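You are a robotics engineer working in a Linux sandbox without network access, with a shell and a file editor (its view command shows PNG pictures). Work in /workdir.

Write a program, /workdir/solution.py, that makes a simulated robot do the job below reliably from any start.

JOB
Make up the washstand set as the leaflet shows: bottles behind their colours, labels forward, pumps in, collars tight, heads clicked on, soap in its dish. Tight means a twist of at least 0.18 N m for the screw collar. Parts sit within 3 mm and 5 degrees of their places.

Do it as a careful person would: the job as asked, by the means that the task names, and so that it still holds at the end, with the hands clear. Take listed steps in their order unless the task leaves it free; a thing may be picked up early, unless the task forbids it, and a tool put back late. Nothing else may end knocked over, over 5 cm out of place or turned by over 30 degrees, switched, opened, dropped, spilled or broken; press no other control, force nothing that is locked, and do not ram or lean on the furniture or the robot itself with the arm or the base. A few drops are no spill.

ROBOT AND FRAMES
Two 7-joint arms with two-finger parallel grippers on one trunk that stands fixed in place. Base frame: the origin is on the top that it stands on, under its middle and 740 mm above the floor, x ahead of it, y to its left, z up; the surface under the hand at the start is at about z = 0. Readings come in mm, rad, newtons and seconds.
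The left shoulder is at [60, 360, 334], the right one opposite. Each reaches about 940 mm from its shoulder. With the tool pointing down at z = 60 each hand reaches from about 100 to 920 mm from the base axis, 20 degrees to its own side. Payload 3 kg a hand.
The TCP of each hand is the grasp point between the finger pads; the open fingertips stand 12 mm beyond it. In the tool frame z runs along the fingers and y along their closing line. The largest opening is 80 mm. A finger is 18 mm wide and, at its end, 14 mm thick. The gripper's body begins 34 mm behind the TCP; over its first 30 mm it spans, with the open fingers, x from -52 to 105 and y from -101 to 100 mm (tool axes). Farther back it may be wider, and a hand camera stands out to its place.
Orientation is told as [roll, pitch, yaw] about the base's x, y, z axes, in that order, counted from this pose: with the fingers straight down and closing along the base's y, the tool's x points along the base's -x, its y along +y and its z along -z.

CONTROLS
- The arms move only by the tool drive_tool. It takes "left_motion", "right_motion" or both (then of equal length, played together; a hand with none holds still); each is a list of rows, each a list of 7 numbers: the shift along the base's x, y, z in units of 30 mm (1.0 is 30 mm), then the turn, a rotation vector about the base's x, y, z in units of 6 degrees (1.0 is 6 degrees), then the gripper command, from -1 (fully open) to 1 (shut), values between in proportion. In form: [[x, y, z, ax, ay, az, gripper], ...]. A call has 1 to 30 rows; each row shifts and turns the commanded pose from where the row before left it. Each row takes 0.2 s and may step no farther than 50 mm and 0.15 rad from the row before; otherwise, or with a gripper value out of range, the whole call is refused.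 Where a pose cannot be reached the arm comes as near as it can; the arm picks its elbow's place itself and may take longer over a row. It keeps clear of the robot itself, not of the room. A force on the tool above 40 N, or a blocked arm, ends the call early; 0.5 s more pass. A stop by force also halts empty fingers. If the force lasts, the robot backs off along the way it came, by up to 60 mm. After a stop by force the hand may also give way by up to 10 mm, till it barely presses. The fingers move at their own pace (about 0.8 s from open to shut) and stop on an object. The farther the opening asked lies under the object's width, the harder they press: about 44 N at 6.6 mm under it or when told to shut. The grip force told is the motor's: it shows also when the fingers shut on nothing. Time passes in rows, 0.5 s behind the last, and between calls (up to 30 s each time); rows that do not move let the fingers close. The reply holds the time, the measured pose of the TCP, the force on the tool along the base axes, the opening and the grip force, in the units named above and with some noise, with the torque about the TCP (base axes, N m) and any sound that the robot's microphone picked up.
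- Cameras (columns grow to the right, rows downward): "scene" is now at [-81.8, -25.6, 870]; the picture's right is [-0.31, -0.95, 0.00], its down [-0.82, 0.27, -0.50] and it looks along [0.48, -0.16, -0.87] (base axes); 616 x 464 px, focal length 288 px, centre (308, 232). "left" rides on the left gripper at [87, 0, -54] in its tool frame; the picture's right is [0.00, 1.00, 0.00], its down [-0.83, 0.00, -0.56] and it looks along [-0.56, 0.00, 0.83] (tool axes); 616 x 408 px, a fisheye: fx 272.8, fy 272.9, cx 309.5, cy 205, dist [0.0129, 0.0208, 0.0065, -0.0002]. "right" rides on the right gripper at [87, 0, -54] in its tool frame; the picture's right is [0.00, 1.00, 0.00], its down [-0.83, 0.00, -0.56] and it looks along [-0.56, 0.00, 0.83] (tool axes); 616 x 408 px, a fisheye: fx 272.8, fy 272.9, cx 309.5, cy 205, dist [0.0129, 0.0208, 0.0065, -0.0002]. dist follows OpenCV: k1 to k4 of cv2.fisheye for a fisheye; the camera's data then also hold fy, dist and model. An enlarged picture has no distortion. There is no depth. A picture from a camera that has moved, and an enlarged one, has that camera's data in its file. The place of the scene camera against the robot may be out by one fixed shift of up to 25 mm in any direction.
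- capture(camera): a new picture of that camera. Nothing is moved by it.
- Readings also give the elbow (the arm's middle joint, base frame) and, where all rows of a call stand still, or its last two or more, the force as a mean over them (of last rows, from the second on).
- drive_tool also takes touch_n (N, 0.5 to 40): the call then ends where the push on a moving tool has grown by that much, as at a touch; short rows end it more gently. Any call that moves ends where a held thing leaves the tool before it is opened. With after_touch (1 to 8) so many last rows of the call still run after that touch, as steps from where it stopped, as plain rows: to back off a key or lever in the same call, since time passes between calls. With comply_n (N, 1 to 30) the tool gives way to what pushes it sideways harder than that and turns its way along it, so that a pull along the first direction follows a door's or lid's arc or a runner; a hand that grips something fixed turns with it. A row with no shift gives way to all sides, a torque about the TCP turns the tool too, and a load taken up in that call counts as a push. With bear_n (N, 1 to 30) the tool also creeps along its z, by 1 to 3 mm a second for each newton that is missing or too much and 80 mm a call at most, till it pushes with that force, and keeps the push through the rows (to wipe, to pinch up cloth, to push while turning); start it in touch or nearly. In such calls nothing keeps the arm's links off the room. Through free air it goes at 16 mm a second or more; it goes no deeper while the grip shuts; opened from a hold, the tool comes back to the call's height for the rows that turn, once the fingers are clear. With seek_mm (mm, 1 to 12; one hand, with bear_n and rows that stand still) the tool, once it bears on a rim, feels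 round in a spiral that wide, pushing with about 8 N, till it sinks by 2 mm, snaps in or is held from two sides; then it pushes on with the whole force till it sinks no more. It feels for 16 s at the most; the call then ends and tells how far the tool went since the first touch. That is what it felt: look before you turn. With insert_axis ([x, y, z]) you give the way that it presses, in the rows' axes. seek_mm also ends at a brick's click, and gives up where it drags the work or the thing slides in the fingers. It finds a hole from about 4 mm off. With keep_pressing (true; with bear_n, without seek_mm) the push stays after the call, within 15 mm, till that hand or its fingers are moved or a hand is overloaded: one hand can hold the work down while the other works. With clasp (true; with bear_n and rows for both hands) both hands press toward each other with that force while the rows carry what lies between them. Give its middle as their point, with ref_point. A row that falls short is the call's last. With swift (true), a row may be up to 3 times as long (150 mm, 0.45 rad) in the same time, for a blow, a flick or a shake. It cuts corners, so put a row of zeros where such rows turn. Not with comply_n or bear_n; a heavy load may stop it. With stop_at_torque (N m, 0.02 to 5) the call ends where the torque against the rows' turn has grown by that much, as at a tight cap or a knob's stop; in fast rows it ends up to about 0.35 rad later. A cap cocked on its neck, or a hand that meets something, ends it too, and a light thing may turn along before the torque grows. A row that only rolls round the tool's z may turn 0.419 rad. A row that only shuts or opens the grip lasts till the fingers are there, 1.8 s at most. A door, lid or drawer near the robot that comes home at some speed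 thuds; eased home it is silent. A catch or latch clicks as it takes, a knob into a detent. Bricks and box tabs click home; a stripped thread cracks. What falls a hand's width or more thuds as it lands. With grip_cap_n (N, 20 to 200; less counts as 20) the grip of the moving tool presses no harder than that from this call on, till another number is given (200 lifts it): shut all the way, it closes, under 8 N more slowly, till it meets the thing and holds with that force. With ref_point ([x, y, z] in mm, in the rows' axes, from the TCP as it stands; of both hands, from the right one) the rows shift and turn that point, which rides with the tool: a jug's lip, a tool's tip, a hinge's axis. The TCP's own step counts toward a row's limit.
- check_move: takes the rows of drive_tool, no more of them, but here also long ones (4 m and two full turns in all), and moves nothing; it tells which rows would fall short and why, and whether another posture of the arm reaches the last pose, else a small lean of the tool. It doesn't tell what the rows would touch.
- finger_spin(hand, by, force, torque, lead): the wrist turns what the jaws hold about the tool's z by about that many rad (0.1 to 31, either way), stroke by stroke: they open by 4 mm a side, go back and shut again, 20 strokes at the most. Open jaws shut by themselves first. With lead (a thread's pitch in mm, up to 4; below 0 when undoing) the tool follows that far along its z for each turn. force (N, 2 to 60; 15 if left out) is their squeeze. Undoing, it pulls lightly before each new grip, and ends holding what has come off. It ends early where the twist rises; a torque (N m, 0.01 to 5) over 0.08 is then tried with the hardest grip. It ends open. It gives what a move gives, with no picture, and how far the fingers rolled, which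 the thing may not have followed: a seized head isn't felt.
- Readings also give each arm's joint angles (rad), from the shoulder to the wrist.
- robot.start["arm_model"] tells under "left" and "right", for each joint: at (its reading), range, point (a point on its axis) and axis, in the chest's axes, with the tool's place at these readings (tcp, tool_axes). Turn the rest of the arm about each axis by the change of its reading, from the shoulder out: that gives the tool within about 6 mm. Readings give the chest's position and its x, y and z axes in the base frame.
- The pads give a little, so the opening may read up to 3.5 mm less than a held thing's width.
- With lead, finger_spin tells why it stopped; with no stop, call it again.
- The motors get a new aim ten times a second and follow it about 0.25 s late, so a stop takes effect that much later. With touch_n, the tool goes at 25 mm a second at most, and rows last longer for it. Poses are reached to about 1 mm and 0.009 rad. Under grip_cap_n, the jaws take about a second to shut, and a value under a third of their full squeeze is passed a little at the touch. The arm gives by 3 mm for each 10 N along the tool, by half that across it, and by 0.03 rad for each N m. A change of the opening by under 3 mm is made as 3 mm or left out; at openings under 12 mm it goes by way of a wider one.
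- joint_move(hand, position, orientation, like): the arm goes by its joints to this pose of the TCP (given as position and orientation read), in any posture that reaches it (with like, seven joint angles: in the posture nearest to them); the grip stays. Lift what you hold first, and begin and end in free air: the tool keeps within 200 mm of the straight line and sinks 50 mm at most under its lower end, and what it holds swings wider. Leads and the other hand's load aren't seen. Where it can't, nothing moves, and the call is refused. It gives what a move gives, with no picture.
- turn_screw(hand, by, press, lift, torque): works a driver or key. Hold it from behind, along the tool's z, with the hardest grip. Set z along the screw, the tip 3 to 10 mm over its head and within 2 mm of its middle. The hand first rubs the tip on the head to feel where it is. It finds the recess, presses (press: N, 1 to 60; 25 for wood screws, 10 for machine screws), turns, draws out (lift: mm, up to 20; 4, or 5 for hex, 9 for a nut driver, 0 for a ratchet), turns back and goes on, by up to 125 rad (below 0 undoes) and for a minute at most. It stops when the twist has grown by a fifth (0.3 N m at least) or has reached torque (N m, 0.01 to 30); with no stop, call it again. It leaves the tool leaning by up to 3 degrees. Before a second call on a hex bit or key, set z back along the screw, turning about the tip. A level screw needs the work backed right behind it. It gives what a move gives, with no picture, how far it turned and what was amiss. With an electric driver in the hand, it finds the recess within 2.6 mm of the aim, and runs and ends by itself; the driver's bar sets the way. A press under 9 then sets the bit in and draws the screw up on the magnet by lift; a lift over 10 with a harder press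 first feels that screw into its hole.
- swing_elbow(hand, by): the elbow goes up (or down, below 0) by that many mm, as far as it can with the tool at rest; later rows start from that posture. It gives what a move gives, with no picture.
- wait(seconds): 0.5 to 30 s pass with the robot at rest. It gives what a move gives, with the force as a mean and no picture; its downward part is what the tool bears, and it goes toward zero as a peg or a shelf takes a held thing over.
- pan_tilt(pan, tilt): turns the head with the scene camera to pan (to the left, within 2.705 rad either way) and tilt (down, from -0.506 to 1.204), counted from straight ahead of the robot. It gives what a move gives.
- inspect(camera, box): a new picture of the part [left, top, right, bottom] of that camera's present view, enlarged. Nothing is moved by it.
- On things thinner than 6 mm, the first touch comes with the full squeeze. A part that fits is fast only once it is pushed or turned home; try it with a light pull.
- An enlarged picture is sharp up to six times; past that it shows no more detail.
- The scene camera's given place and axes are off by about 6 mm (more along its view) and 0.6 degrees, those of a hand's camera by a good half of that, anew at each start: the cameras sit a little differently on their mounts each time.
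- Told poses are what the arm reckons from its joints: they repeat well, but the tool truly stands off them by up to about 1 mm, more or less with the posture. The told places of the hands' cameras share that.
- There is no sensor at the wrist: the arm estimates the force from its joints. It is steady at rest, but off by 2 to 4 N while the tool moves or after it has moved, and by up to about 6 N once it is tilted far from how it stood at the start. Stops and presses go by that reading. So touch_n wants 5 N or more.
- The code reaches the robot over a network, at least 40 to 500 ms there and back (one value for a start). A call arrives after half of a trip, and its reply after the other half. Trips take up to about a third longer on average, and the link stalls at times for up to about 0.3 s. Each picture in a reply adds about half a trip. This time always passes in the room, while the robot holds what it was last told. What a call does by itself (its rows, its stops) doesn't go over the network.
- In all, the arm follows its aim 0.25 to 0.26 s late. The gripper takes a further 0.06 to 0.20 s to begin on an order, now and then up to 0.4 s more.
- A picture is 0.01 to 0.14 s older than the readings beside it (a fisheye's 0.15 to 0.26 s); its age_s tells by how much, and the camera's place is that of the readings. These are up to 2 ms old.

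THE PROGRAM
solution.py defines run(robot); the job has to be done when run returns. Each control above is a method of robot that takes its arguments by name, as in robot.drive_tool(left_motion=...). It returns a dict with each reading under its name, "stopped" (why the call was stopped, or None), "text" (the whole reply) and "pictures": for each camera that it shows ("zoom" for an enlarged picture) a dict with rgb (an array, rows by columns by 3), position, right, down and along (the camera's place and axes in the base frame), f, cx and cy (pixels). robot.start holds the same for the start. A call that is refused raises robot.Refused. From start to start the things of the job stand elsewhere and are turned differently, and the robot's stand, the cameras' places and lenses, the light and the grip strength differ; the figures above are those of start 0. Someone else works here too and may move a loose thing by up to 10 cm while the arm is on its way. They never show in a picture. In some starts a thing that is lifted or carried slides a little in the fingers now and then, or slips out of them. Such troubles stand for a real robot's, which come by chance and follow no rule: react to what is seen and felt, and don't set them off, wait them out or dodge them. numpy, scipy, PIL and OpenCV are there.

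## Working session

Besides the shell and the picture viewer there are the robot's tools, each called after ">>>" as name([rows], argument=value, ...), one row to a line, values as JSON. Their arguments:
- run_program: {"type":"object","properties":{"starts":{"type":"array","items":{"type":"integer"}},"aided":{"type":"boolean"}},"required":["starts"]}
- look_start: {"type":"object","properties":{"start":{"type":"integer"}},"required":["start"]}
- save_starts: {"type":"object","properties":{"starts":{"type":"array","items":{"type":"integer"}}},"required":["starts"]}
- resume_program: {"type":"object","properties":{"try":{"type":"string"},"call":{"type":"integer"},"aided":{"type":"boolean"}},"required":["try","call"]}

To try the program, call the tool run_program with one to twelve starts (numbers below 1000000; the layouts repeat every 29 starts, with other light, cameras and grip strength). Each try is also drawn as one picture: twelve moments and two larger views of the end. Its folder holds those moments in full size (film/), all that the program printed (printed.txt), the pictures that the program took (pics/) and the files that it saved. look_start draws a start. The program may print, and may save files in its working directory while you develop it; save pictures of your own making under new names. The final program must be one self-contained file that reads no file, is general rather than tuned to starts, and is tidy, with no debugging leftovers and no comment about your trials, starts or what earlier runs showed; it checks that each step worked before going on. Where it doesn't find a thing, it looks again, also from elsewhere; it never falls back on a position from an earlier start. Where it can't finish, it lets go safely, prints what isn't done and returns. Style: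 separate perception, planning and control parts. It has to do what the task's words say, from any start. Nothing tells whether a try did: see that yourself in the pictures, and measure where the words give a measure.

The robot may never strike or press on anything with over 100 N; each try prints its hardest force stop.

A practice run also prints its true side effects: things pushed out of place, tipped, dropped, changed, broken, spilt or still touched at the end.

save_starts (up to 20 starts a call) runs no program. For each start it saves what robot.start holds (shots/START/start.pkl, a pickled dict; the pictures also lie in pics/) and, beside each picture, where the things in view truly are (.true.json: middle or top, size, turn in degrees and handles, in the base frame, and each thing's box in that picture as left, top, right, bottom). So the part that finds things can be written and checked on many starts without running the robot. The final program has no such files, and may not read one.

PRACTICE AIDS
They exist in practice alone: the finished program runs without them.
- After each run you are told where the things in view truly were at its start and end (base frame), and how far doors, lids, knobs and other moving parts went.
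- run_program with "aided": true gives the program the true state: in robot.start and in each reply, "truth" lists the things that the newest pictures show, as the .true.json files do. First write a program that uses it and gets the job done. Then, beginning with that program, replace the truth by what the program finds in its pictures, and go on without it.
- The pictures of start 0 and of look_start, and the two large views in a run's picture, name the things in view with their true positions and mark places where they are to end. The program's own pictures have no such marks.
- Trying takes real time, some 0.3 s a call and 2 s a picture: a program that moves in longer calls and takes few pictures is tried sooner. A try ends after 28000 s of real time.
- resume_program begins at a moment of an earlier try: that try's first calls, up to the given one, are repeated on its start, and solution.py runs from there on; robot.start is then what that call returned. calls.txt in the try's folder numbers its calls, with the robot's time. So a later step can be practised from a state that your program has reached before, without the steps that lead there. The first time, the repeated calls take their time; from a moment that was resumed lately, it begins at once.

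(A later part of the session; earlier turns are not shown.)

>>> run_program(starts=[0], aided=true)

```text
start 0: the program ran to its end; ended at 28 s after 28 calls; force stops 0; side effects: none; picture: runs/003_start0/film.png
truly, at the start (base frame, mm): cement caddy middle [432.0, -274.0, 18.0], turned 50.0 degrees; yellow pump bottle middle [255.0, 68.0, 57.0], turned 28.0 degrees; pump insert middle [614.0, -295.0, 89.0], turned -46.0 degrees; green pump bottle middle [140.0, 29.0, 57.0], turned -28.0 degrees; pump insert middle [656.0, -338.0, 89.0], turned -46.0 degrees; purple pump bottle middle [329.0, -16.0, 57.0], turned -161.0 degrees; pump insert middle [698.0, -381.0, 89.0], turned -46.0 degrees; pink soap cake middle [115.0, -130.0, 12.0], turned 127.0 degrees; screw collar middle [402.0, -482.0, 9.0], turned -61.0 degrees; pump head middle [535.0, -356.0, 20.0], turned 24.0 degrees; screw collar middle [458.0, -516.0, 9.0], turned -18.0 degrees; pump head middle [583.0, -405.0, 20.0], turned 138.0 degrees; screw collar middle [487.0, -596.0, 9.0], turned -19.0 degrees; pump head middle [629.0, -447.0, 20.0], turned 138.0 degrees; washstand set leaflet middle [560.0, 8.0, 133.0], turned -51.0 degrees; peg board middle [575.0, -414.0, 8.0], turned -42.0 degrees
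truly, at the end (base frame, mm): cement caddy middle [432.0, -274.0, 18.0], turned 50.0 degrees; yellow pump bottle middle [255.0, 68.0, 57.0], turned 28.0 degrees; pump insert middle [614.0, -295.0, 89.0], turned -46.0 degrees; green pump bottle middle [140.0, 29.0, 57.0], turned -28.0 degrees; pump insert middle [656.0, -338.0, 89.0], turned -46.0 degrees; purple pump bottle middle [329.0, -16.0, 57.0], turned -161.0 degrees; pump insert middle [698.0, -381.0, 89.0], turned -46.0 degrees; pink soap cake middle [115.0, -130.0, 12.0], turned 127.0 degrees; screw collar middle [402.0, -482.0, 9.0], turned -61.0 degrees; pump head middle [535.0, -356.0, 20.0], turned 24.0 degrees; screw collar middle [458.0, -516.0, 9.0], turned -18.0 degrees; pump head middle [583.0, -405.0, 20.0], turned 138.0 degrees; screw collar middle [487.0, -596.0, 9.0], turned -19.0 degrees; pump head middle [629.0, -447.0, 20.0], turned 138.0 degrees; washstand set leaflet middle [560.0, 8.0, 133.0], turned -51.0 degrees
8, -152.6,  252.2]), 'right': array([-0.6286,  0.7777,  0.003 ]), 'down': array([0.3984, 0.3187, 0.86  ]), 'along': array([ 0.6679,  0.5418, -0.5103]), 'f': 535.0, 'cx': 571.3, 'cy': 239.2, 'age_s': 0.227, 'rgb': (616, 616, 3)}
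right [ 430 -200  330] [429.7, -201.2, 331.6] [0.0, -0.003, -0.003] None [] 12.2
right [ 432 -274  200] [432.1, -274.2, 199.4] [0.007, 0.53, -0.697] None [] 14.2
{'position': array([ 394.7, -243. ,  289.5]), 'right': array([0.6416, 0.767 , 0.0069]), 'down': array([ 0.765 , -0.6404,  0.0687]), 'along': array([ 0.0572, -0.0388, -0.9976]), 'f': 405.3, 'cx': 313.8, 'cy': 247.3, 'age_s': 0.219, 'rgb': (616, 616, 3)}
right [ 560 -430  150] [559.9, -429.4, 149.7] [-0.002, 0.002, 0.788] None [] 17.9
{'position': array([ 499.2, -490.3,  204.1]), 'right': array([-0.7081,  0.7061, -0.0036]), 'down': array([0.5829, 0.5873, 0.5616]), 'along': array([ 0.3987,  0.3956, -0.8274]), 'f': 1158.8, 'cx': 301.0, 'cy': 334.6, 'age_s': 0.225, 'rgb': (616, 616, 3)}
{'position': array([ 499.2, -490.2,  204.1]), 'right': array([-0.7079,  0.7063, -0.0035]), 'down': array([0.5831, 0.5872, 0.5615]), 'along': array([ 0.3986,  0.3955, -0.8275]), 'f': 658.5, 'cx': 323.2, 'cy': -98.8, 'age_s': 0.228, 'rgb': (616, 616, 3)}
right [ 458 -516   90] [458.1, -516.1, 90.6] [-0.002, -0.005, -0.004] None [] 21.0
{'position': array([ 371.5, -515.3,  143.9]), 'right': array([ 2.e-03,  1.e+00, -8.e-04]), 'down': array([ 0.8232, -0.0011,  0.5677]), 'along': array([ 0.5677, -0.0017, -0.8232]), 'f': 1647.4, 'cx': 317.2, 'cy': 363.6, 'age_s': 0.203, 'rgb': (616, 616, 3)}
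right [ 458 -400  300] [457.7, -399.5, 300.1] [-0.005, -0.005, 0.003] None [] 23.5
right [260 -60 220] [259.5, -59.6, 219.6] [0.003, 0.007, 1.573] None [] 26.8
{'position': array([ 260.4, -145.7,  274.2]), 'right': array([-1.    , -0.0014,  0.0035]), 'down': array([8.000e-04, 8.296e-01, 5.585e-01]), 'along': array([-0.0036,  0.5585, -0.8296]), 'f': 1122.4, 'cx': 291.5, 'cy': 79.1, 'age_s': 0.2, 'rgb': (616, 616, 3)}
{'position': array([ 260.5, -145.7,  274.2]), 'right': array([-1.    , -0.0011,  0.0034]), 'down': array([0.001 , 0.8295, 0.5586]), 'along': array([-0.0034,  0.5586, -0.8295]), 'f': 1069.3, 'cx': 633.3, 'cy': 365.6, 'age_s': 0.212, 'rgb': (616, 616, 3)}
{'position': array([ 260.5, -145.7,  274.2]), 'right': array([-1.    , -0.001 ,  0.0034]), 'down': array([0.001 , 0.8295, 0.5585]), 'along': array([-0.0034,  0.5585, -0.8295]), 'f': 961.6, 'cx': -147.8, 'cy': 209.9, 'age_s': 0.202, 'rgb': (616, 616, 3)}
```

```bash
cd /workdir; ls runs/003_start0 runs/003_start0/pics; head -c 3500 runs/003_start0/printed.txt; cat runs/003_start0/calls.txt | head -10
```

```text
runs/003_start0:
calls.txt
film
film.png
pics
printed.txt
solution.py

runs/003_start0/pics:
000_left.json
000_left.png
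000_right.json
000_right.png
000_scene.json
000_scene.png
003_scene.json
003_scene.png
004_zoom.json
004_zoom.png
005_zoom.json
005_zoom.png
008_right.json
008_right.png
010_zoom.json
010_zoom.png
011_zoom.json
011_zoom.png
012_zoom.json
012_zoom.png
016_right.json
016_right.png
017_zoom.json
017_zoom.png
019_right.json
019_right.png
020_zoom.json
020_zoom.png
021_zoom.json
021_zoom.png
024_right.json
024_right.png
025_zoom.json
025_zoom.png
029_right.json
029_right.png
030_zoom.json
030_zoom.png
031_zoom.json
031_zoom.png
032_zoom.json
032_zoom.png
left [528 -30 420] [528.1, -30.2, 420.4] [0.0, 0.0, 0.0] None [] 1.2
t: 1.2
left_position: [528.1, -30.2, 420.4]
left_orientation: [0.0, 0.0, 0.0]
left_force: [0.4, 0.7, -1.0]
left_torque: [-0.27, 0.12, -0.12]
left_grip_width: 80.0
left_grip_force: 0.1
left_joint angles: [0.632, 0.15, 0.068, 1.651, -0.01, 1.342, 0.702]
left_elbow: [160.0, 279.9, 634.0]
right_position: [448.7, -495.1, 297.2]
right_orientation: [0.0, 0.001, 0.002]
right_force: [0.0, -0.4, 0.2]
right_torque: [0.06, 0.02, 0.03]
right_grip_width: 80.0
right_grip_force: 0.1
right_joint angles: [-0.349, -0.37, 0.014, 2.555, 0.005, 0.958, -0.34]
right_elbow: [24.9, -346.1, 658.2]
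left joints allow a turn about the tool's z of: [4.363, -1.396]
chest position: [0.1, -0.1, 334.0]
chest axes: [[1.0, 0.0, 0.0], [0.0, 1.0, 0.0], [0.0, 0.0, 1.0]]
head pan, tilt: [-0.316, 1.045]
left [350 250 450] [349.5, 249.6, 449.5] [-0.002, 0.0, 0.0] None [] 3.9
taken
{'position': array([-81.8, -25.6, 870. ]), 'right': array([-0.3114, -0.9503,  0.    ]), 'down': array([-0.8221,  0.2693, -0.5017]), 'along': array([ 0.4767, -0.1562, -0.8651]), 'f': 1043.2, 'cx': 568.9, 'cy': 400.5, 'age_s': 0.016, 'rgb': (464, 616, 3)}
3.62 times; it has an f, cx and cy of its own
{'position': array([-81.8, -25.6, 870. ]), 'right': array([-0.3114, -0.9503,  0.    ]), 'down': array([-0.8221,  0.2694, -0.5017]), 'along': array([ 0.4767, -0.1562, -0.8651]), 'f': 1773.5, 'cx': 135.5, 'cy': 663.2, 'age_s': 0.029, 'rgb': (464, 616, 3)}
right [ 430 -200  330] [430.2, -200.3, 330.0] [-0.004, 0.002, 0.0] None [] 7.0
right [440 -90 240] [440.1, -89.0, 239.7] [0.002, -0.438, 0.681] None [] 8.9
{'position': array([ 361.8, -152.6,  252.1]), 'right': array([-0.6289,  0.7775,  0.0029]), 'down': array([0.3982, 0.3189, 0.86  ]), 'along': array([ 0.6678,  0.542 , -0.5102]), 'f': 277.2, 'cx': 308.9, 'cy': 262.5, 'age_s': 0.205, 'rgb': (616, 616, 3)}
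{'position': array([ 361.7, -152.6,  252.2]), 'right': array([-0.6287,  0.7776,  0.003 ]), 'down': array([0.3984, 0.3187, 0.86  ]), 'along': array([ 0.6679,  0.5419, -0.5103]), 'f': 536.5, 'cx': 46.6, 'cy': 239.1, 'age_s': 0.228, 'rgb': (616, 616, 3)}
{'position': array([ 361.8, -152.6,  252.2]), 'right': array([-0.6286,  0.7777,  0.003 ]), 'down': array([0.3984, 0.3187, 0.86  ]), 'along': array([ 0.6679,  0.5418, -0.5103]), 'f': 535.0, 'cx': 571.3, 'cy': 239.2, 'age_s': 0.227, 'rgb': (616, 616, 3)}
right [ 430 -200  330] [429.7, -201.2, 331.6] [0.0, -0.003, -0.003] None [] 12.2
right [ 432 -274  200] [432.1, -274.2, 199.4] [0.007, 0.53, -0.697] None [] 14.2
{'position': array([ 394.7, -243. ,  289.5]), 'right': array([0.6416, 0.767 , 0.0069]), 'down': array([ 0.765 , -0.6404,  0.0687]), 'along': array([ 0.0572, -0.0388, -0.9976]), 'f': 405.3, 'cx': 313.8, 'cy': 247.3, 'age_s': 0.219, 'rgb': (616, 616, 3)}
right [ 560 -430  150] [559.9, -429.4, 149.7] [-0.002, 0.002, 0.788] None [] 17.9
{'position': array([ 499.2, -490.3,  204.1]), 'right': array([-0.7081,  0.7061, -0.0036]), 'down': array([0.5829, 0.5873, 0.5616]), 'along': array([ 0.3987,  0.3956, -0.8274]), 'f': 1158.8, 'cx': 301.0, 'cy': 334.6, 'age_s': 0.225, 'rgb': (616, 616, 3)}
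{'position': array([ 499.2, -490.2,  204.1]), 'right': array([-0.7079,  0.7063, -0.0035]), 'down': array([0.5831, 0.5872, 0.5615]), 'along': array([ 0.3986,  0.3955, -0.8275]), 'f': 658.5, 'cx': 323.2, 'cy': -98.8, 'age_s': 0.228, 'rgb': (616, 616, 3)}
right [ 458 -516   90] [458.1, -516.1, 90.6] [-0.002, -0.005, -0.004] None [] 21.0
{'position': array([ 371.1 1.2 s drive_tool
2 3.9 s drive_tool
3 4.1 s capture
4 4.3 s inspect
5 4.6 s inspect
6 7.0 s drive_tool
7 8.9 s drive_tool
8 9.1 s capture
9 9.4 s inspect
10 9.7 s inspect
```

View /workdir/runs/003_start0/film.png

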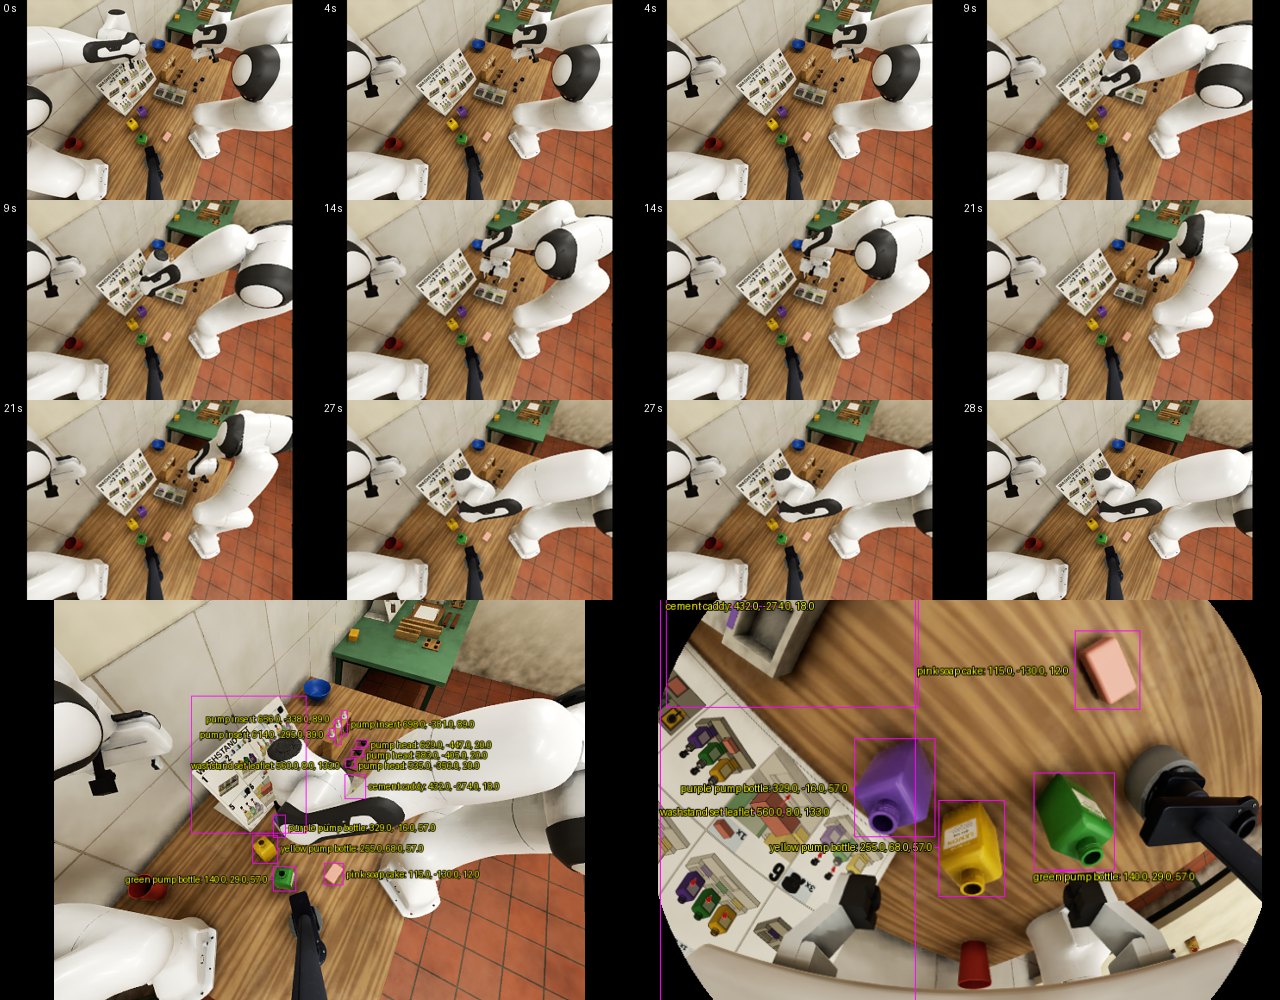

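```bash
cd /workdir; cat > mont.py <<'EOF'
import sys, cv2, numpy as np
def mont(out, files, cols=3, rot=False, scale=1.0, label=True):
    ims=[]
    for f in files:
        im=cv2.imread(f) if isinstance(f,str) else f
        if rot: im=im[::-1,::-1].copy()
        if scale!=1: im=cv2.resize(im,None,fx=scale,fy=scale,interpolation=cv2.INTER_AREA if scale<1 else cv2.INTER_CUBIC)
        if label and isinstance(f,str): cv2.putText(im,f.split('/')[-1][:-4],(3,14),0,0.5,(0,255,255),1)
        ims.append(im)
    H=max(i.shape[0] for i in ims); W=max(i.shape[1] for i in ims)
    rows=(len(ims)+cols-1)//cols
    M=np.zeros((rows*H,cols*W,3),np.uint8)
    for k,i in enumerate(ims): M[k//cols*H:k//cols*H+i.shape[0],k%cols*W:k%cols*W+i.shape[1]]=i
    cv2.imwrite(out,M)
if __name__=='__main__':
    a=sys.argv[1:]
    mont(a[0],a[4:],int(a[1]),a[2]=='r',float(a[3]))
EOF
P=runs/003_start0/pics; python3 mont.py tmp/a.png 2 r 1.5 $P/012_zoom.png $P/011_zoom.png;  python3 mont.py tmp/b.png 3 r 1 $P/017_zoom.png $P/020_zoom.png $P/021_zoom.png $P/025_zoom.png $P/030_zoom.png $P/032_zoom.png; python3 mont.py tmp/c.png 2 n 1.5 $P/004_zoom.png $P/005_zoom.png
```

```text
(no output)
```

View /workdir/tmp/a.png

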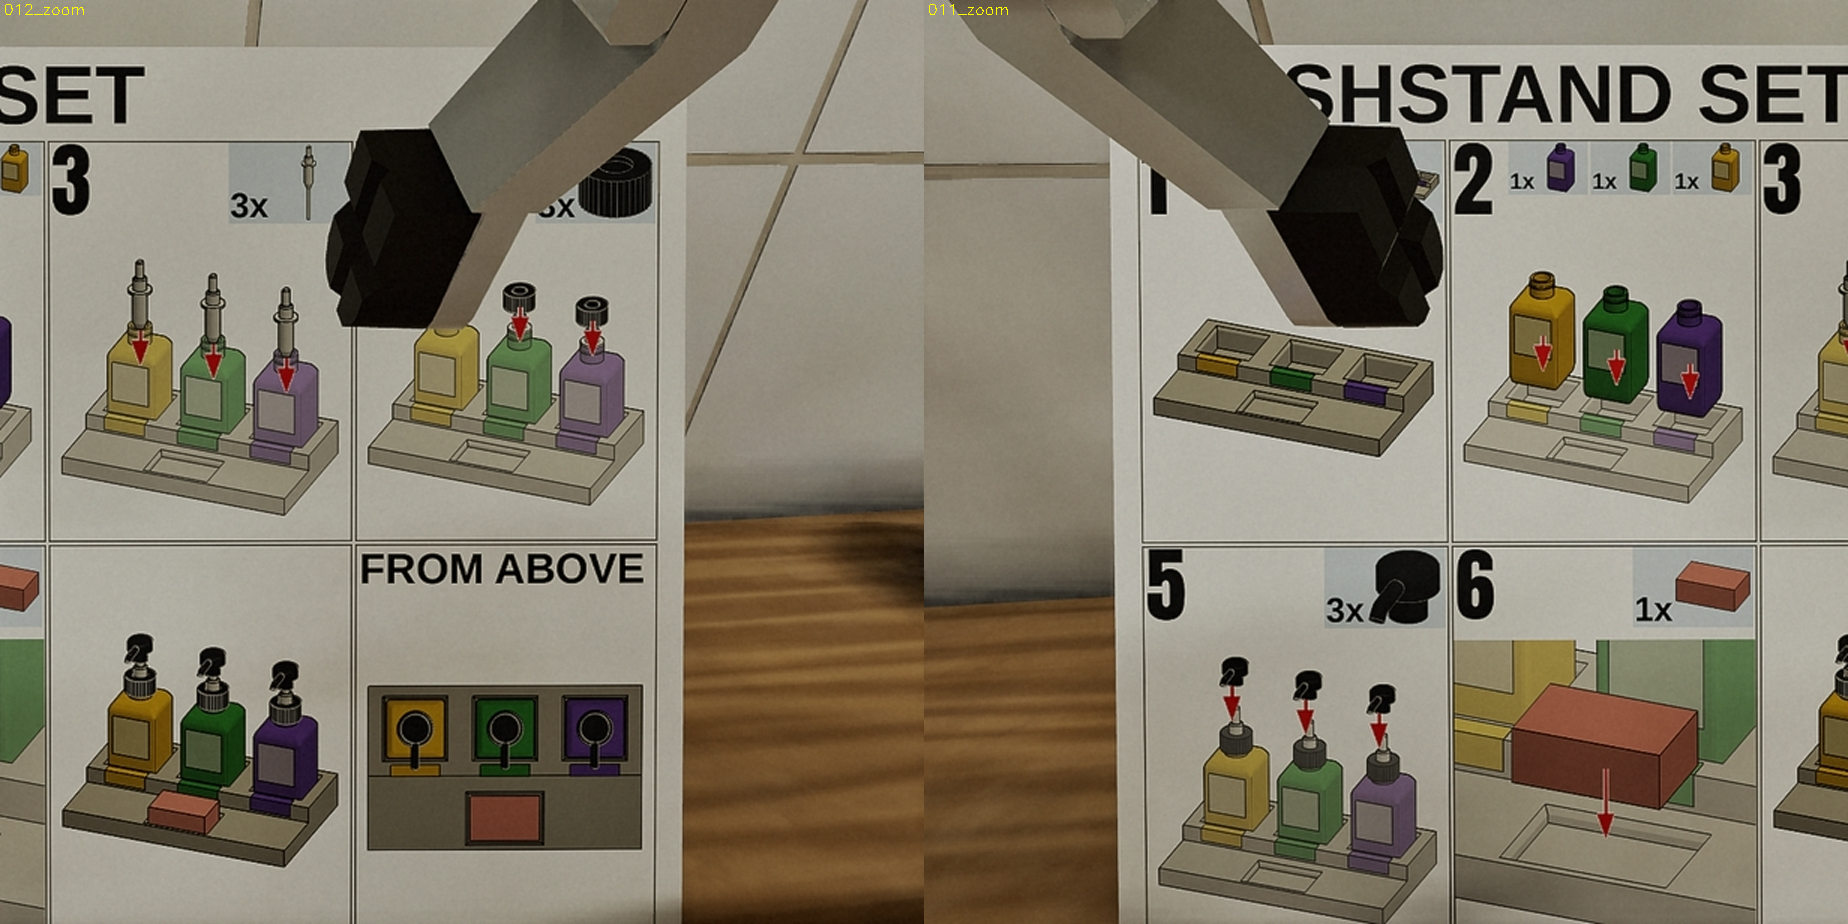

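View /workdir/tmp/b.png

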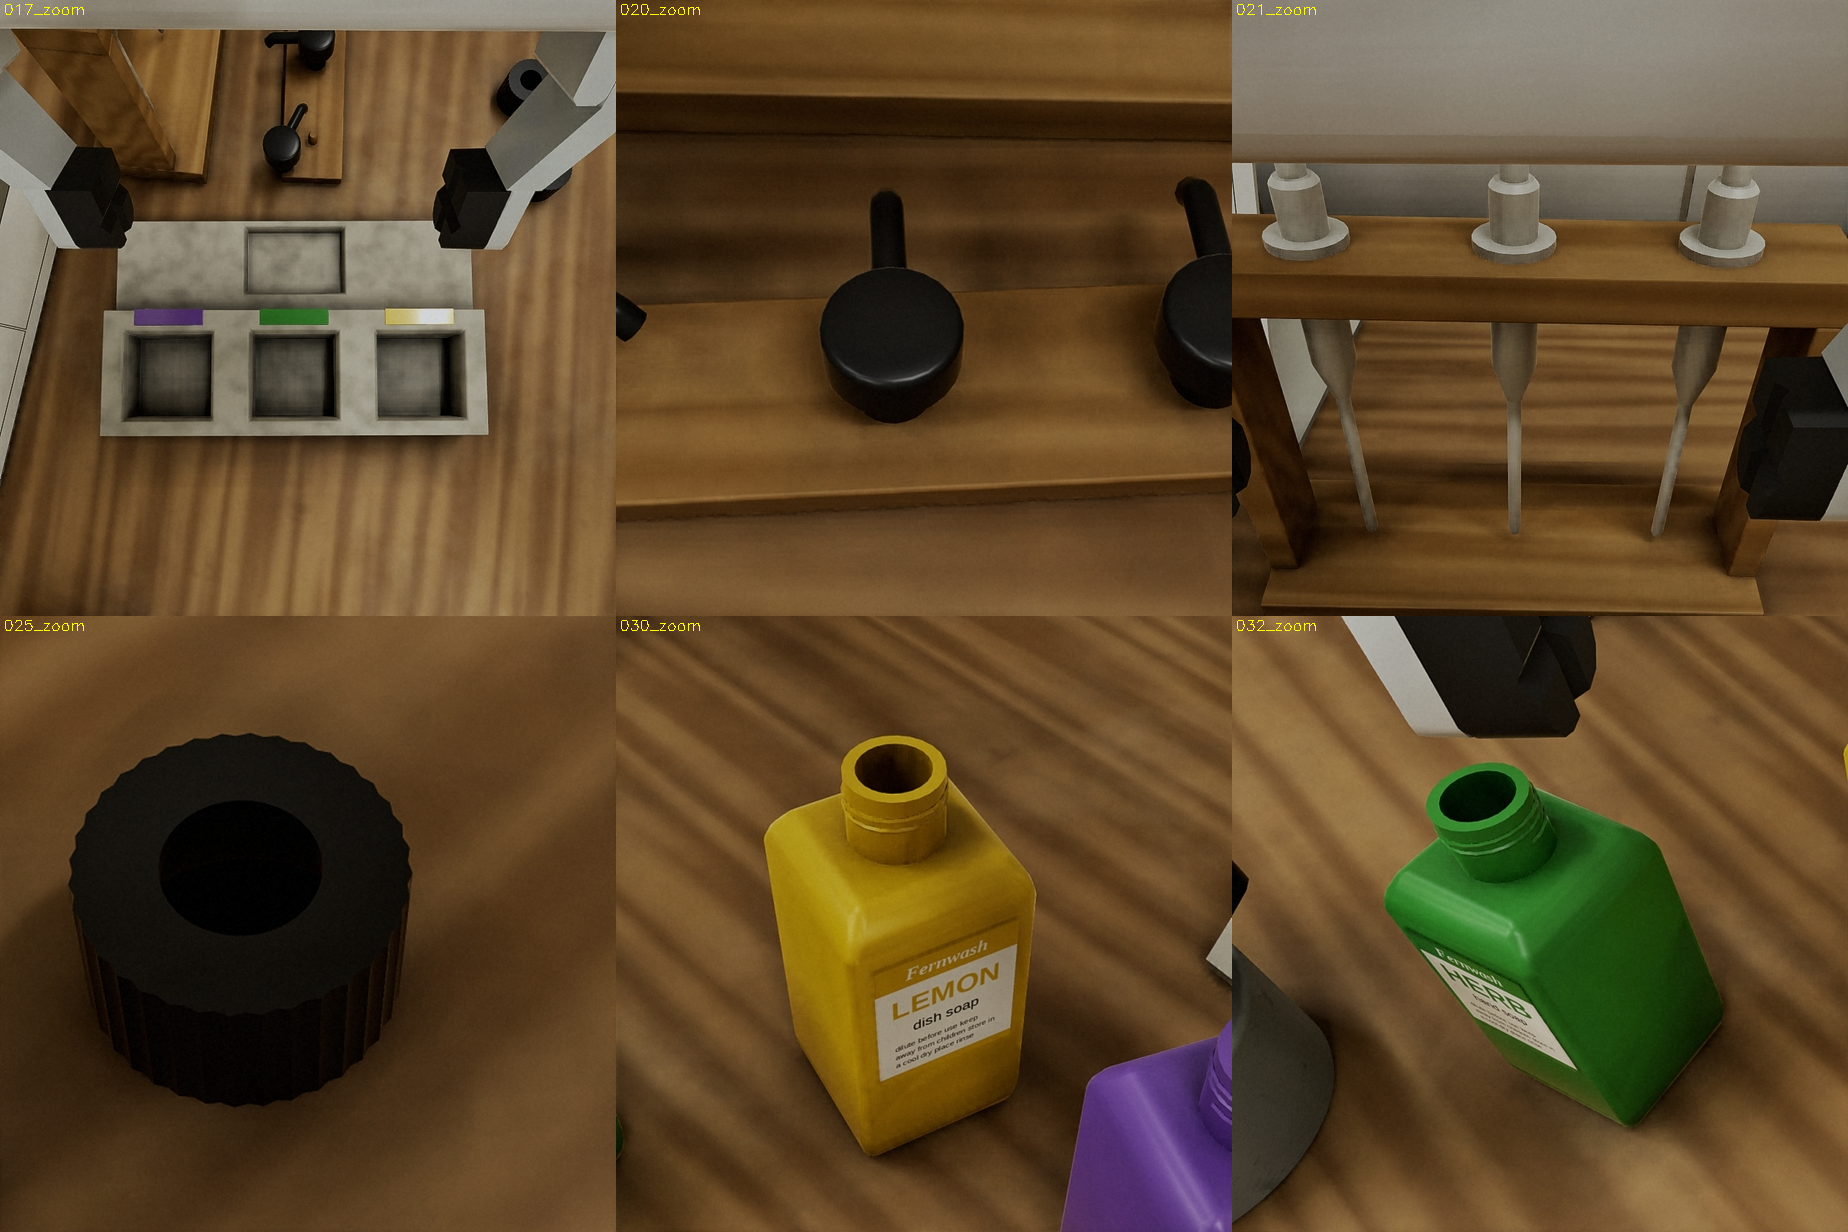

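View /workdir/tmp/c.png

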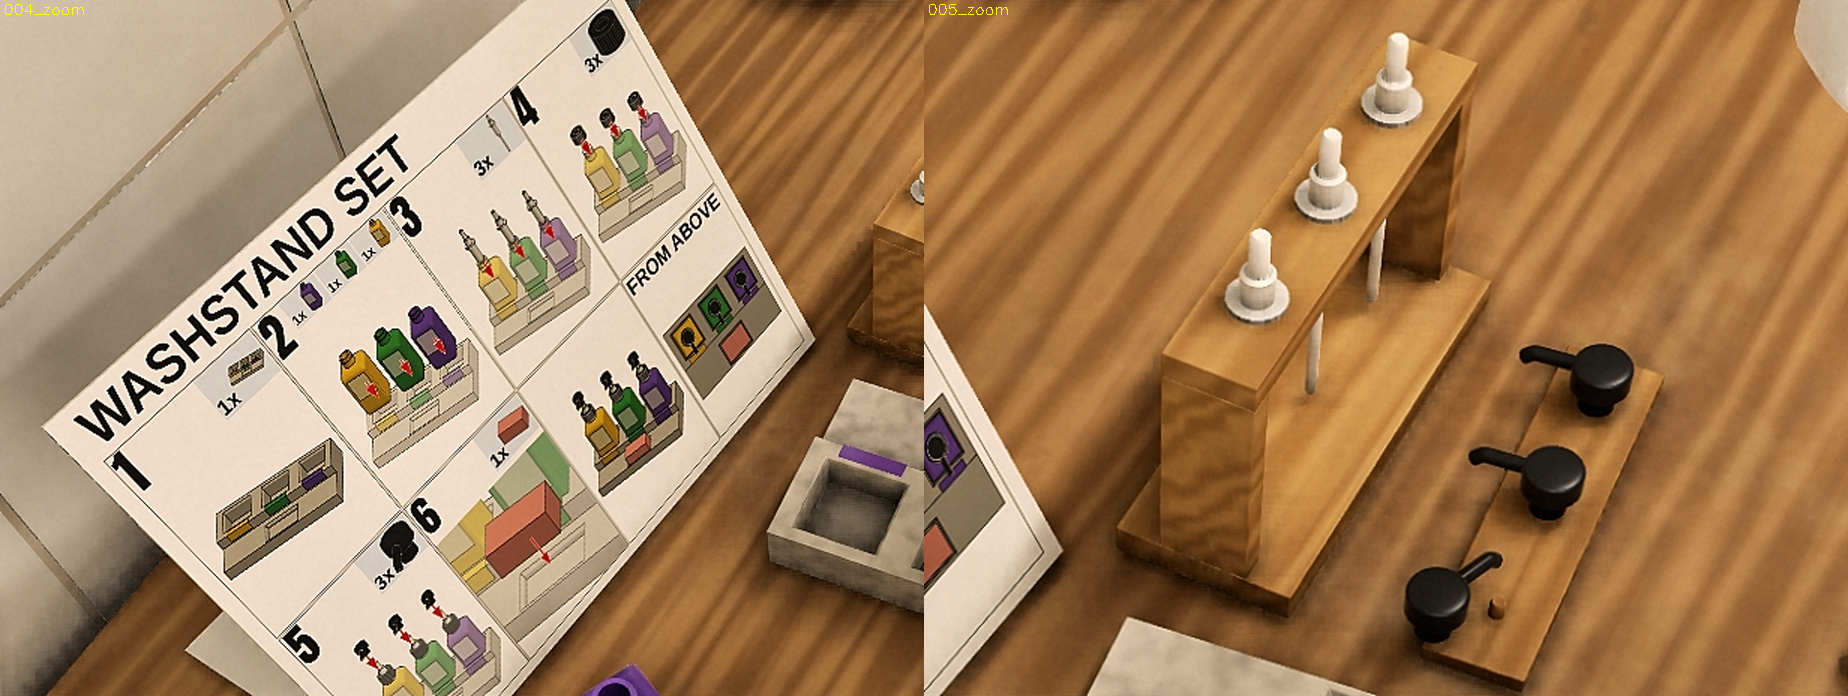

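```bash
cd /workdir; mkdir -p dev; cat > dev/xlib.py <<'EOF'
import numpy as np, pickle, cv2
from scipy.spatial.transform import Rotation as Rot
R0=np.diag([-1.,1,-1])
def Rof(o): return Rot.from_euler('xyz',o).as_matrix()@R0
def Rz(a): return Rot.from_euler('z',a,degrees=True).as_matrix()
def Ry(a): return Rot.from_euler('y',a,degrees=True).as_matrix()
def Rx(a): return Rot.from_euler('x',a,degrees=True).as_matrix()
def proj(c,P):
    d=np.array(P,float)-c['position']; x,y,z=d@c['right'],d@c['down'],d@c['along']
    if c.get('model')=='fisheye':
        r=np.hypot(x,y)+1e-9; t=np.arctan2(r,z); k=c['dist']; td=t*(1+k[0]*t**2+k[1]*t**4+k[2]*t**6+k[3]*t**8)
        return c['cx']+c['f']*td*x/r, c['cy']+c['fy']*td*y/r
    return c['cx']+c['f']*x/z, c['cy']+c['f']*y/z
class X:
    def __init__(s,robot):
        s.r=robot; s.st=dict(robot.start); s.log=[]; s.g={'left':-1,'right':-1}
        s.cam={k:{a:b for a,b in v.items() if a!='rgb'} for k,v in robot.start.get('pictures',{}).items()}
        s.cmd={h:s.pose(h) for h in ('left','right')}
        for h in s.g: s.g[h]=1-min(80,s.st[h+'_grip_width'])/40 if s.st[h+'_grip_force']<3 else 1
    def pose(s,h): return np.array(s.st[h+'_position']),Rof(s.st[h+'_orientation'])
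    def upd(s,r): s.st.update({k:v for k,v in r.items() if k!='pictures'}); return r
    def show(s,h,r,tag=''):
        print(tag,h,r[h+'_position'],np.round(np.degrees(r[h+'_orientation']),1),'F',r[h+'_force'],'T',r[h+'_torque'],'w',r[h+'_grip_width'],r[h+'_grip_force'],'t',r['t'],r['stopped'],[l for l in r['text'].split('\n') if not l.startswith(('t:','left_','right_','chest','head pan','left joints','right joints'))])
    def move(s,h,p=None,R=None,w=None,step=40,still=0,tag='',**k):
        p0,Ra=s.pose(h)
        if p is None: p=p0
        if R is None: R=Ra
        if w is not None: s.g[h]=float(np.clip(1-w/40,-1,1))
        d=np.array(p)-p0; rv=Rot.from_matrix(R@Ra.T).as_rotvec()
        n=int(max(1,np.ceil(np.linalg.norm(d)/step),np.ceil(np.linalg.norm(rv)/0.14)))
        row=[float(v) for v in list(d/n/30)+list(np.degrees(rv)/n/6)+[s.g[h]]]
        r=s.upd(s.r.drive_tool(**{h+'_motion':[row]*n+[[0]*6+[s.g[h]]]*still},**k)); s.show(h,r,tag)
        return r
    def grip(s,h,w,n=1,**k):
        s.g[h]=float(np.clip(1-w/40,-1,1))
        r=s.upd(s.r.drive_tool(**{h+'_motion':[[0]*6+[s.g[h]]]*n},**k)); s.show(h,r,'grip'); return r
    def camnow(s,cam):
        c=dict(s.cam[cam])
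        if cam!='scene':
            p,R=s.pose(cam)
            c['position']=p+R@[86.3,0,-54]; c['right']=R@[0,1,0]; c['down']=R@[-.827,0,-.562]; c['along']=R@[-.562,0,.827]
        return c
    def keep(s,r,key,cam,tag):
        s.upd(r); pic=r['pictures'][key]
        s.log.append(dict(pic=pic,cam=cam,tag=tag,st={k:v for k,v in s.st.items() if k not in('pictures','arm_model')}))
        return pic
    def cap(s,cam,tag=''):
        pic=s.keep(s.r.capture(camera=cam),cam,cam,tag); s.cam[cam]={a:b for a,b in pic.items() if a!='rgb'}; return pic
    def box(s,cam,box,tag=''):
        H=464 if cam=='scene' else 408
        b=[int(max(0,box[0])),int(max(0,box[1])),int(min(616,box[2])),int(min(H,box[3]))]
        r=s.r.inspect(camera=cam,box=b); print(tag,b,r['text'][:80])
        return s.keep(r,'zoom',cam,tag)
    def zoom(s,cam,P,w,tag='',asp=0.75):
        u,v=proj(s.camnow(cam),P); h=w*asp
        return s.box(cam,[u-w/2,v-h/2,u+w/2,v+h/2],tag)
    def aim(s,h,P,dist,yaw,tilt,off=(0,0)):
        R=Rz(yaw)@Ry(tilt)@R0
        c=np.array(P)-dist*(R@np.array([-.562+0.827*off[1],off[0],.827+0.562*off[1]]))
        return s.move(h,c-R@[86.3,0,-54],R,still=2)
    def save(s): pickle.dump(s.log,open('log.pkl','wb'))
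    def things(s,name): return [t for t in s.st['truth'] if name in t['name']]
EOF
cat > dev/x2.py <<'EOF'
def run(robot):
    x=X(robot)
    try: go(x,robot)
    finally: x.save()
def go(x,robot):
    print(type(robot.start['truth']), str(robot.start['truth'])[:600])
    x.move('left',[528,-30,420]); x.move('left',[350,300,450])
    x.move('right',[430,-250,300],R0)
    C=[432,-274,20]
    for yaw,tilt,d in [(-130,15,290),(-85,0,300),(-40,20,270),(5,0,300),(50,15,290),(95,10,300),(50,-5,380),(0,30,240)]:
        x.aim('right',C,d,yaw,tilt) if abs(yaw-np.degrees(x.st['right_orientation'][2]))<170 else None
        x.zoom('right',C,330,'caddy',1.0)
    # fingers
    x.move('right',[400,-300,200],R0,still=2)
    x.cap('right','fingers')
    for w in (80,40,0):
        x.grip('right',w,3)
        p,R=x.pose('right')
        x.box('right',[100,200,516,408],f'fing{w}')
        if w==80:
            x.zoom('right',p+R@[0,48,-8],150,f'fingA{w}',1.0); x.zoom('right',p+R@[0,-48,-8],150,f'fingB{w}',1.0)
        if w==0: x.zoom('right',p+R@[0,0,-8],170,f'fingC{w}',1.0)
    x.grip('right',80)
    # hand shape from the scene camera and the other hand
    x.move('right',[330,-170,330],R0,still=2)
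    x.move('left',[300,300,450])
    x.move('left',[300,150,380],Rz(-90)@Ry(-56)@R0,still=2)
    for yaw in (0,45,90,-90):
        x.move('right',[330,-170,330],Rz(yaw/2)@R0)
        x.move('right',[330,-170,330],Rz(yaw)@R0,still=2)
        x.zoom('left',[330,-170,420],260,f'hand{yaw}',1.0)
    x.move('left',[350,300,450],R0)
    x.move('right',[300,-200,300],R0)
    # mast
    x.move('right',[230,-170,260],Rz(-90)@R0); x.move('right',[230,-130,260],Rz(0)@R0)
    x.move('right',[230,-130,260],Rz(90)@R0,still=2); x.cap('right','mast')
    x.move('right',[230,-130,260],Rz(140)@Ry(-30)@R0,still=2); x.cap('right','mast'); x.zoom('right',[0,0,100],300,'mast',1.0)
    x.move('right',[300,-200,300],R0)
    for P in ([48,-100,85],[100,-160,85],[17,-166,14],[75,140,85],[104,84,85],[79,-70,85],[140,29,85],[452,60,85],[173,-395,14],[144,-521,14]):
        for h in ('right','left'):
            for yaw in (-90,0,90):
                p,R=x.pose(h)
                d1=np.array([P[0],P[1],260])-p
                rows=[[*(d1/30),0,0,yaw/6,-1],[0,0,(P[2]-260)/30,0,0,0,-1]]
                r=robot.check_move(**{h+'_motion':[[float(v) for v in q] for q in rows]})
                print(P,h,yaw,r['text'][:400].replace('\n',' | '), [k for k in r if k not in ('text','pictures','stopped','truth')])
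EOF
cat dev/xlib.py dev/x2.py > solution.py
```

```text
(no output)
```

>>> run_program(starts=[0], aided=true)

```text
start 0: the program ran to its end; ended at 99 s after 116 calls; force stops 0; side effects: none; picture: runs/004_start0/film.png
truly, at the start (base frame, mm): cement caddy middle [432.0, -274.0, 18.0], turned 50.0 degrees; yellow pump bottle middle [255.0, 68.0, 57.0], turned 28.0 degrees; pump insert middle [614.0, -295.0, 89.0], turned -46.0 degrees; green pump bottle middle [140.0, 29.0, 57.0], turned -28.0 degrees; pump insert middle [656.0, -338.0, 89.0], turned -46.0 degrees; purple pump bottle middle [329.0, -16.0, 57.0], turned -161.0 degrees; pump insert middle [698.0, -381.0, 89.0], turned -46.0 degrees; pink soap cake middle [115.0, -130.0, 12.0], turned 127.0 degrees; screw collar middle [402.0, -482.0, 9.0], turned -61.0 degrees; pump head middle [535.0, -356.0, 20.0], turned 24.0 degrees; screw collar middle [458.0, -516.0, 9.0], turned -18.0 degrees; pump head middle [583.0, -405.0, 20.0], turned 138.0 degrees; screw collar middle [487.0, -596.0, 9.0], turned -19.0 degrees; pump head middle [629.0, -447.0, 20.0], turned 138.0 degrees; washstand set leaflet middle [560.0, 8.0, 133.0], turned -51.0 degrees; peg board middle [575.0, -414.0, 8.0], turned -42.0 degrees
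truly, at the end (base frame, mm): cement caddy middle [432.0, -274.0, 18.0], turned 50.0 degrees; yellow pump bottle middle [255.0, 68.0, 57.0], turned 28.0 degrees; pump insert middle [614.0, -295.0, 89.0], turned -46.0 degrees; green pump bottle middle [140.0, 29.0, 57.0], turned -28.0 degrees; pump insert middle [656.0, -338.0, 89.0], turned -46.0 degrees; purple pump bottle middle [329.0, -16.0, 57.0], turned -161.0 degrees; pump insert middle [698.0, -381.0, 89.0], turned -46.0 degrees; pink soap cake middle [115.0, -130.0, 12.0], turned 127.0 degrees; screw collar middle [402.0, -482.0, 9.0], turned -61.0 degrees; pump head middle [535.0, -356.0, 20.0], turned 24.0 degrees; screw collar middle [458.0, -516.0, 9.0], turned -18.0 degrees; pump head middle [583.0, -405.0, 20.0], turned 138.0 degrees; screw collar middle [487.0, -596.0, 9.0], turned -19.0 degrees; pump head middle [629.0, -447.0, 20.0], turned 138.0 degrees; washstand set leaflet middle [560.0, 8.0, 133.0], turned -51.0 degrees; tall cup middle [240.0, 439.0, 48.0], turned -45.0 degrees
rm would meet the robot's body; short by 140.0 mm and 0.0 rad; no clear posture reaches the last pose from here) ['right hand would fall short']
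[173, -395, 14] right 90 right hand would fall short: row 1, 2 (row 1: joint 2, 4 at its end (1 is at the shoulder); short by 123.0 mm and 0.803 rad; no clear posture reaches the last pose from here) ['right hand would fall short']
[173, -395, 14] left -90 left hand would fall short: row 1, 2 (row 1: the arm would meet the other arm; short by 406.0 mm and 0.855 rad; no clear posture reaches the last pose from here) ['left hand would fall short']
[173, -395, 14] left 0 left hand would fall short: row 1, 2 (row 1: the arm would meet the other arm; short by 360.0 mm and 0.0 rad; no clear posture reaches the last pose from here) ['left hand would fall short']
[173, -395, 14] left 90 left hand would fall short: row 1, 2 (row 1: the arm would meet the other arm; short by 360.0 mm and 0.768 rad; no clear posture reaches the last pose from here) ['left hand would fall short']
[144, -521, 14] right -90 right hand would fall short: row 1, 2 (row 1: the arm would meet the robot's body; short by 242.0 mm and 1.047 rad; no clear posture reaches the last pose from here; it does with the tool turned by [0.0, 0.262, 0.0] rad about the base axes) ['right hand would fall short']
[144, -521, 14] right 0 right hand would fall short: row 1, 2 (row 1: the arm would meet the robot's body; short by 234.0 mm and 0.0 rad; no clear posture reaches the last pose from here; it does with the tool turned by [0.0, 0.262, 0.0] rad about the base axes) ['right hand would fall short']
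[144, -521, 14] right 90 right hand would fall short: row 1, 2 (row 1: joint 2, 4 at its end (1 is at the shoulder); short by 226.0 mm and 0.995 rad; another posture of the arm reaches the last pose) ['right hand would fall short']
[144, -521, 14] left -90 left hand would fall short: row 1, 2 (row 1: the arm would meet the other arm; short by 550.0 mm and 0.995 rad; no clear posture reaches the last pose from here) ['left hand would fall short']
[144, -521, 14] left 0 left hand would fall short: row 1, 2 (row 1: the arm would meet the other arm; short by 489.0 mm and 0.0 rad; no clear posture reaches the last pose from here) ['left hand would fall short']
[144, -521, 14] left 90 left hand would fall short: row 1, 2 (row 1: the arm would meet the other arm; short by 488.0 mm and 0.89 rad; no clear posture reaches the last pose from here) ['left hand would fall short']
```

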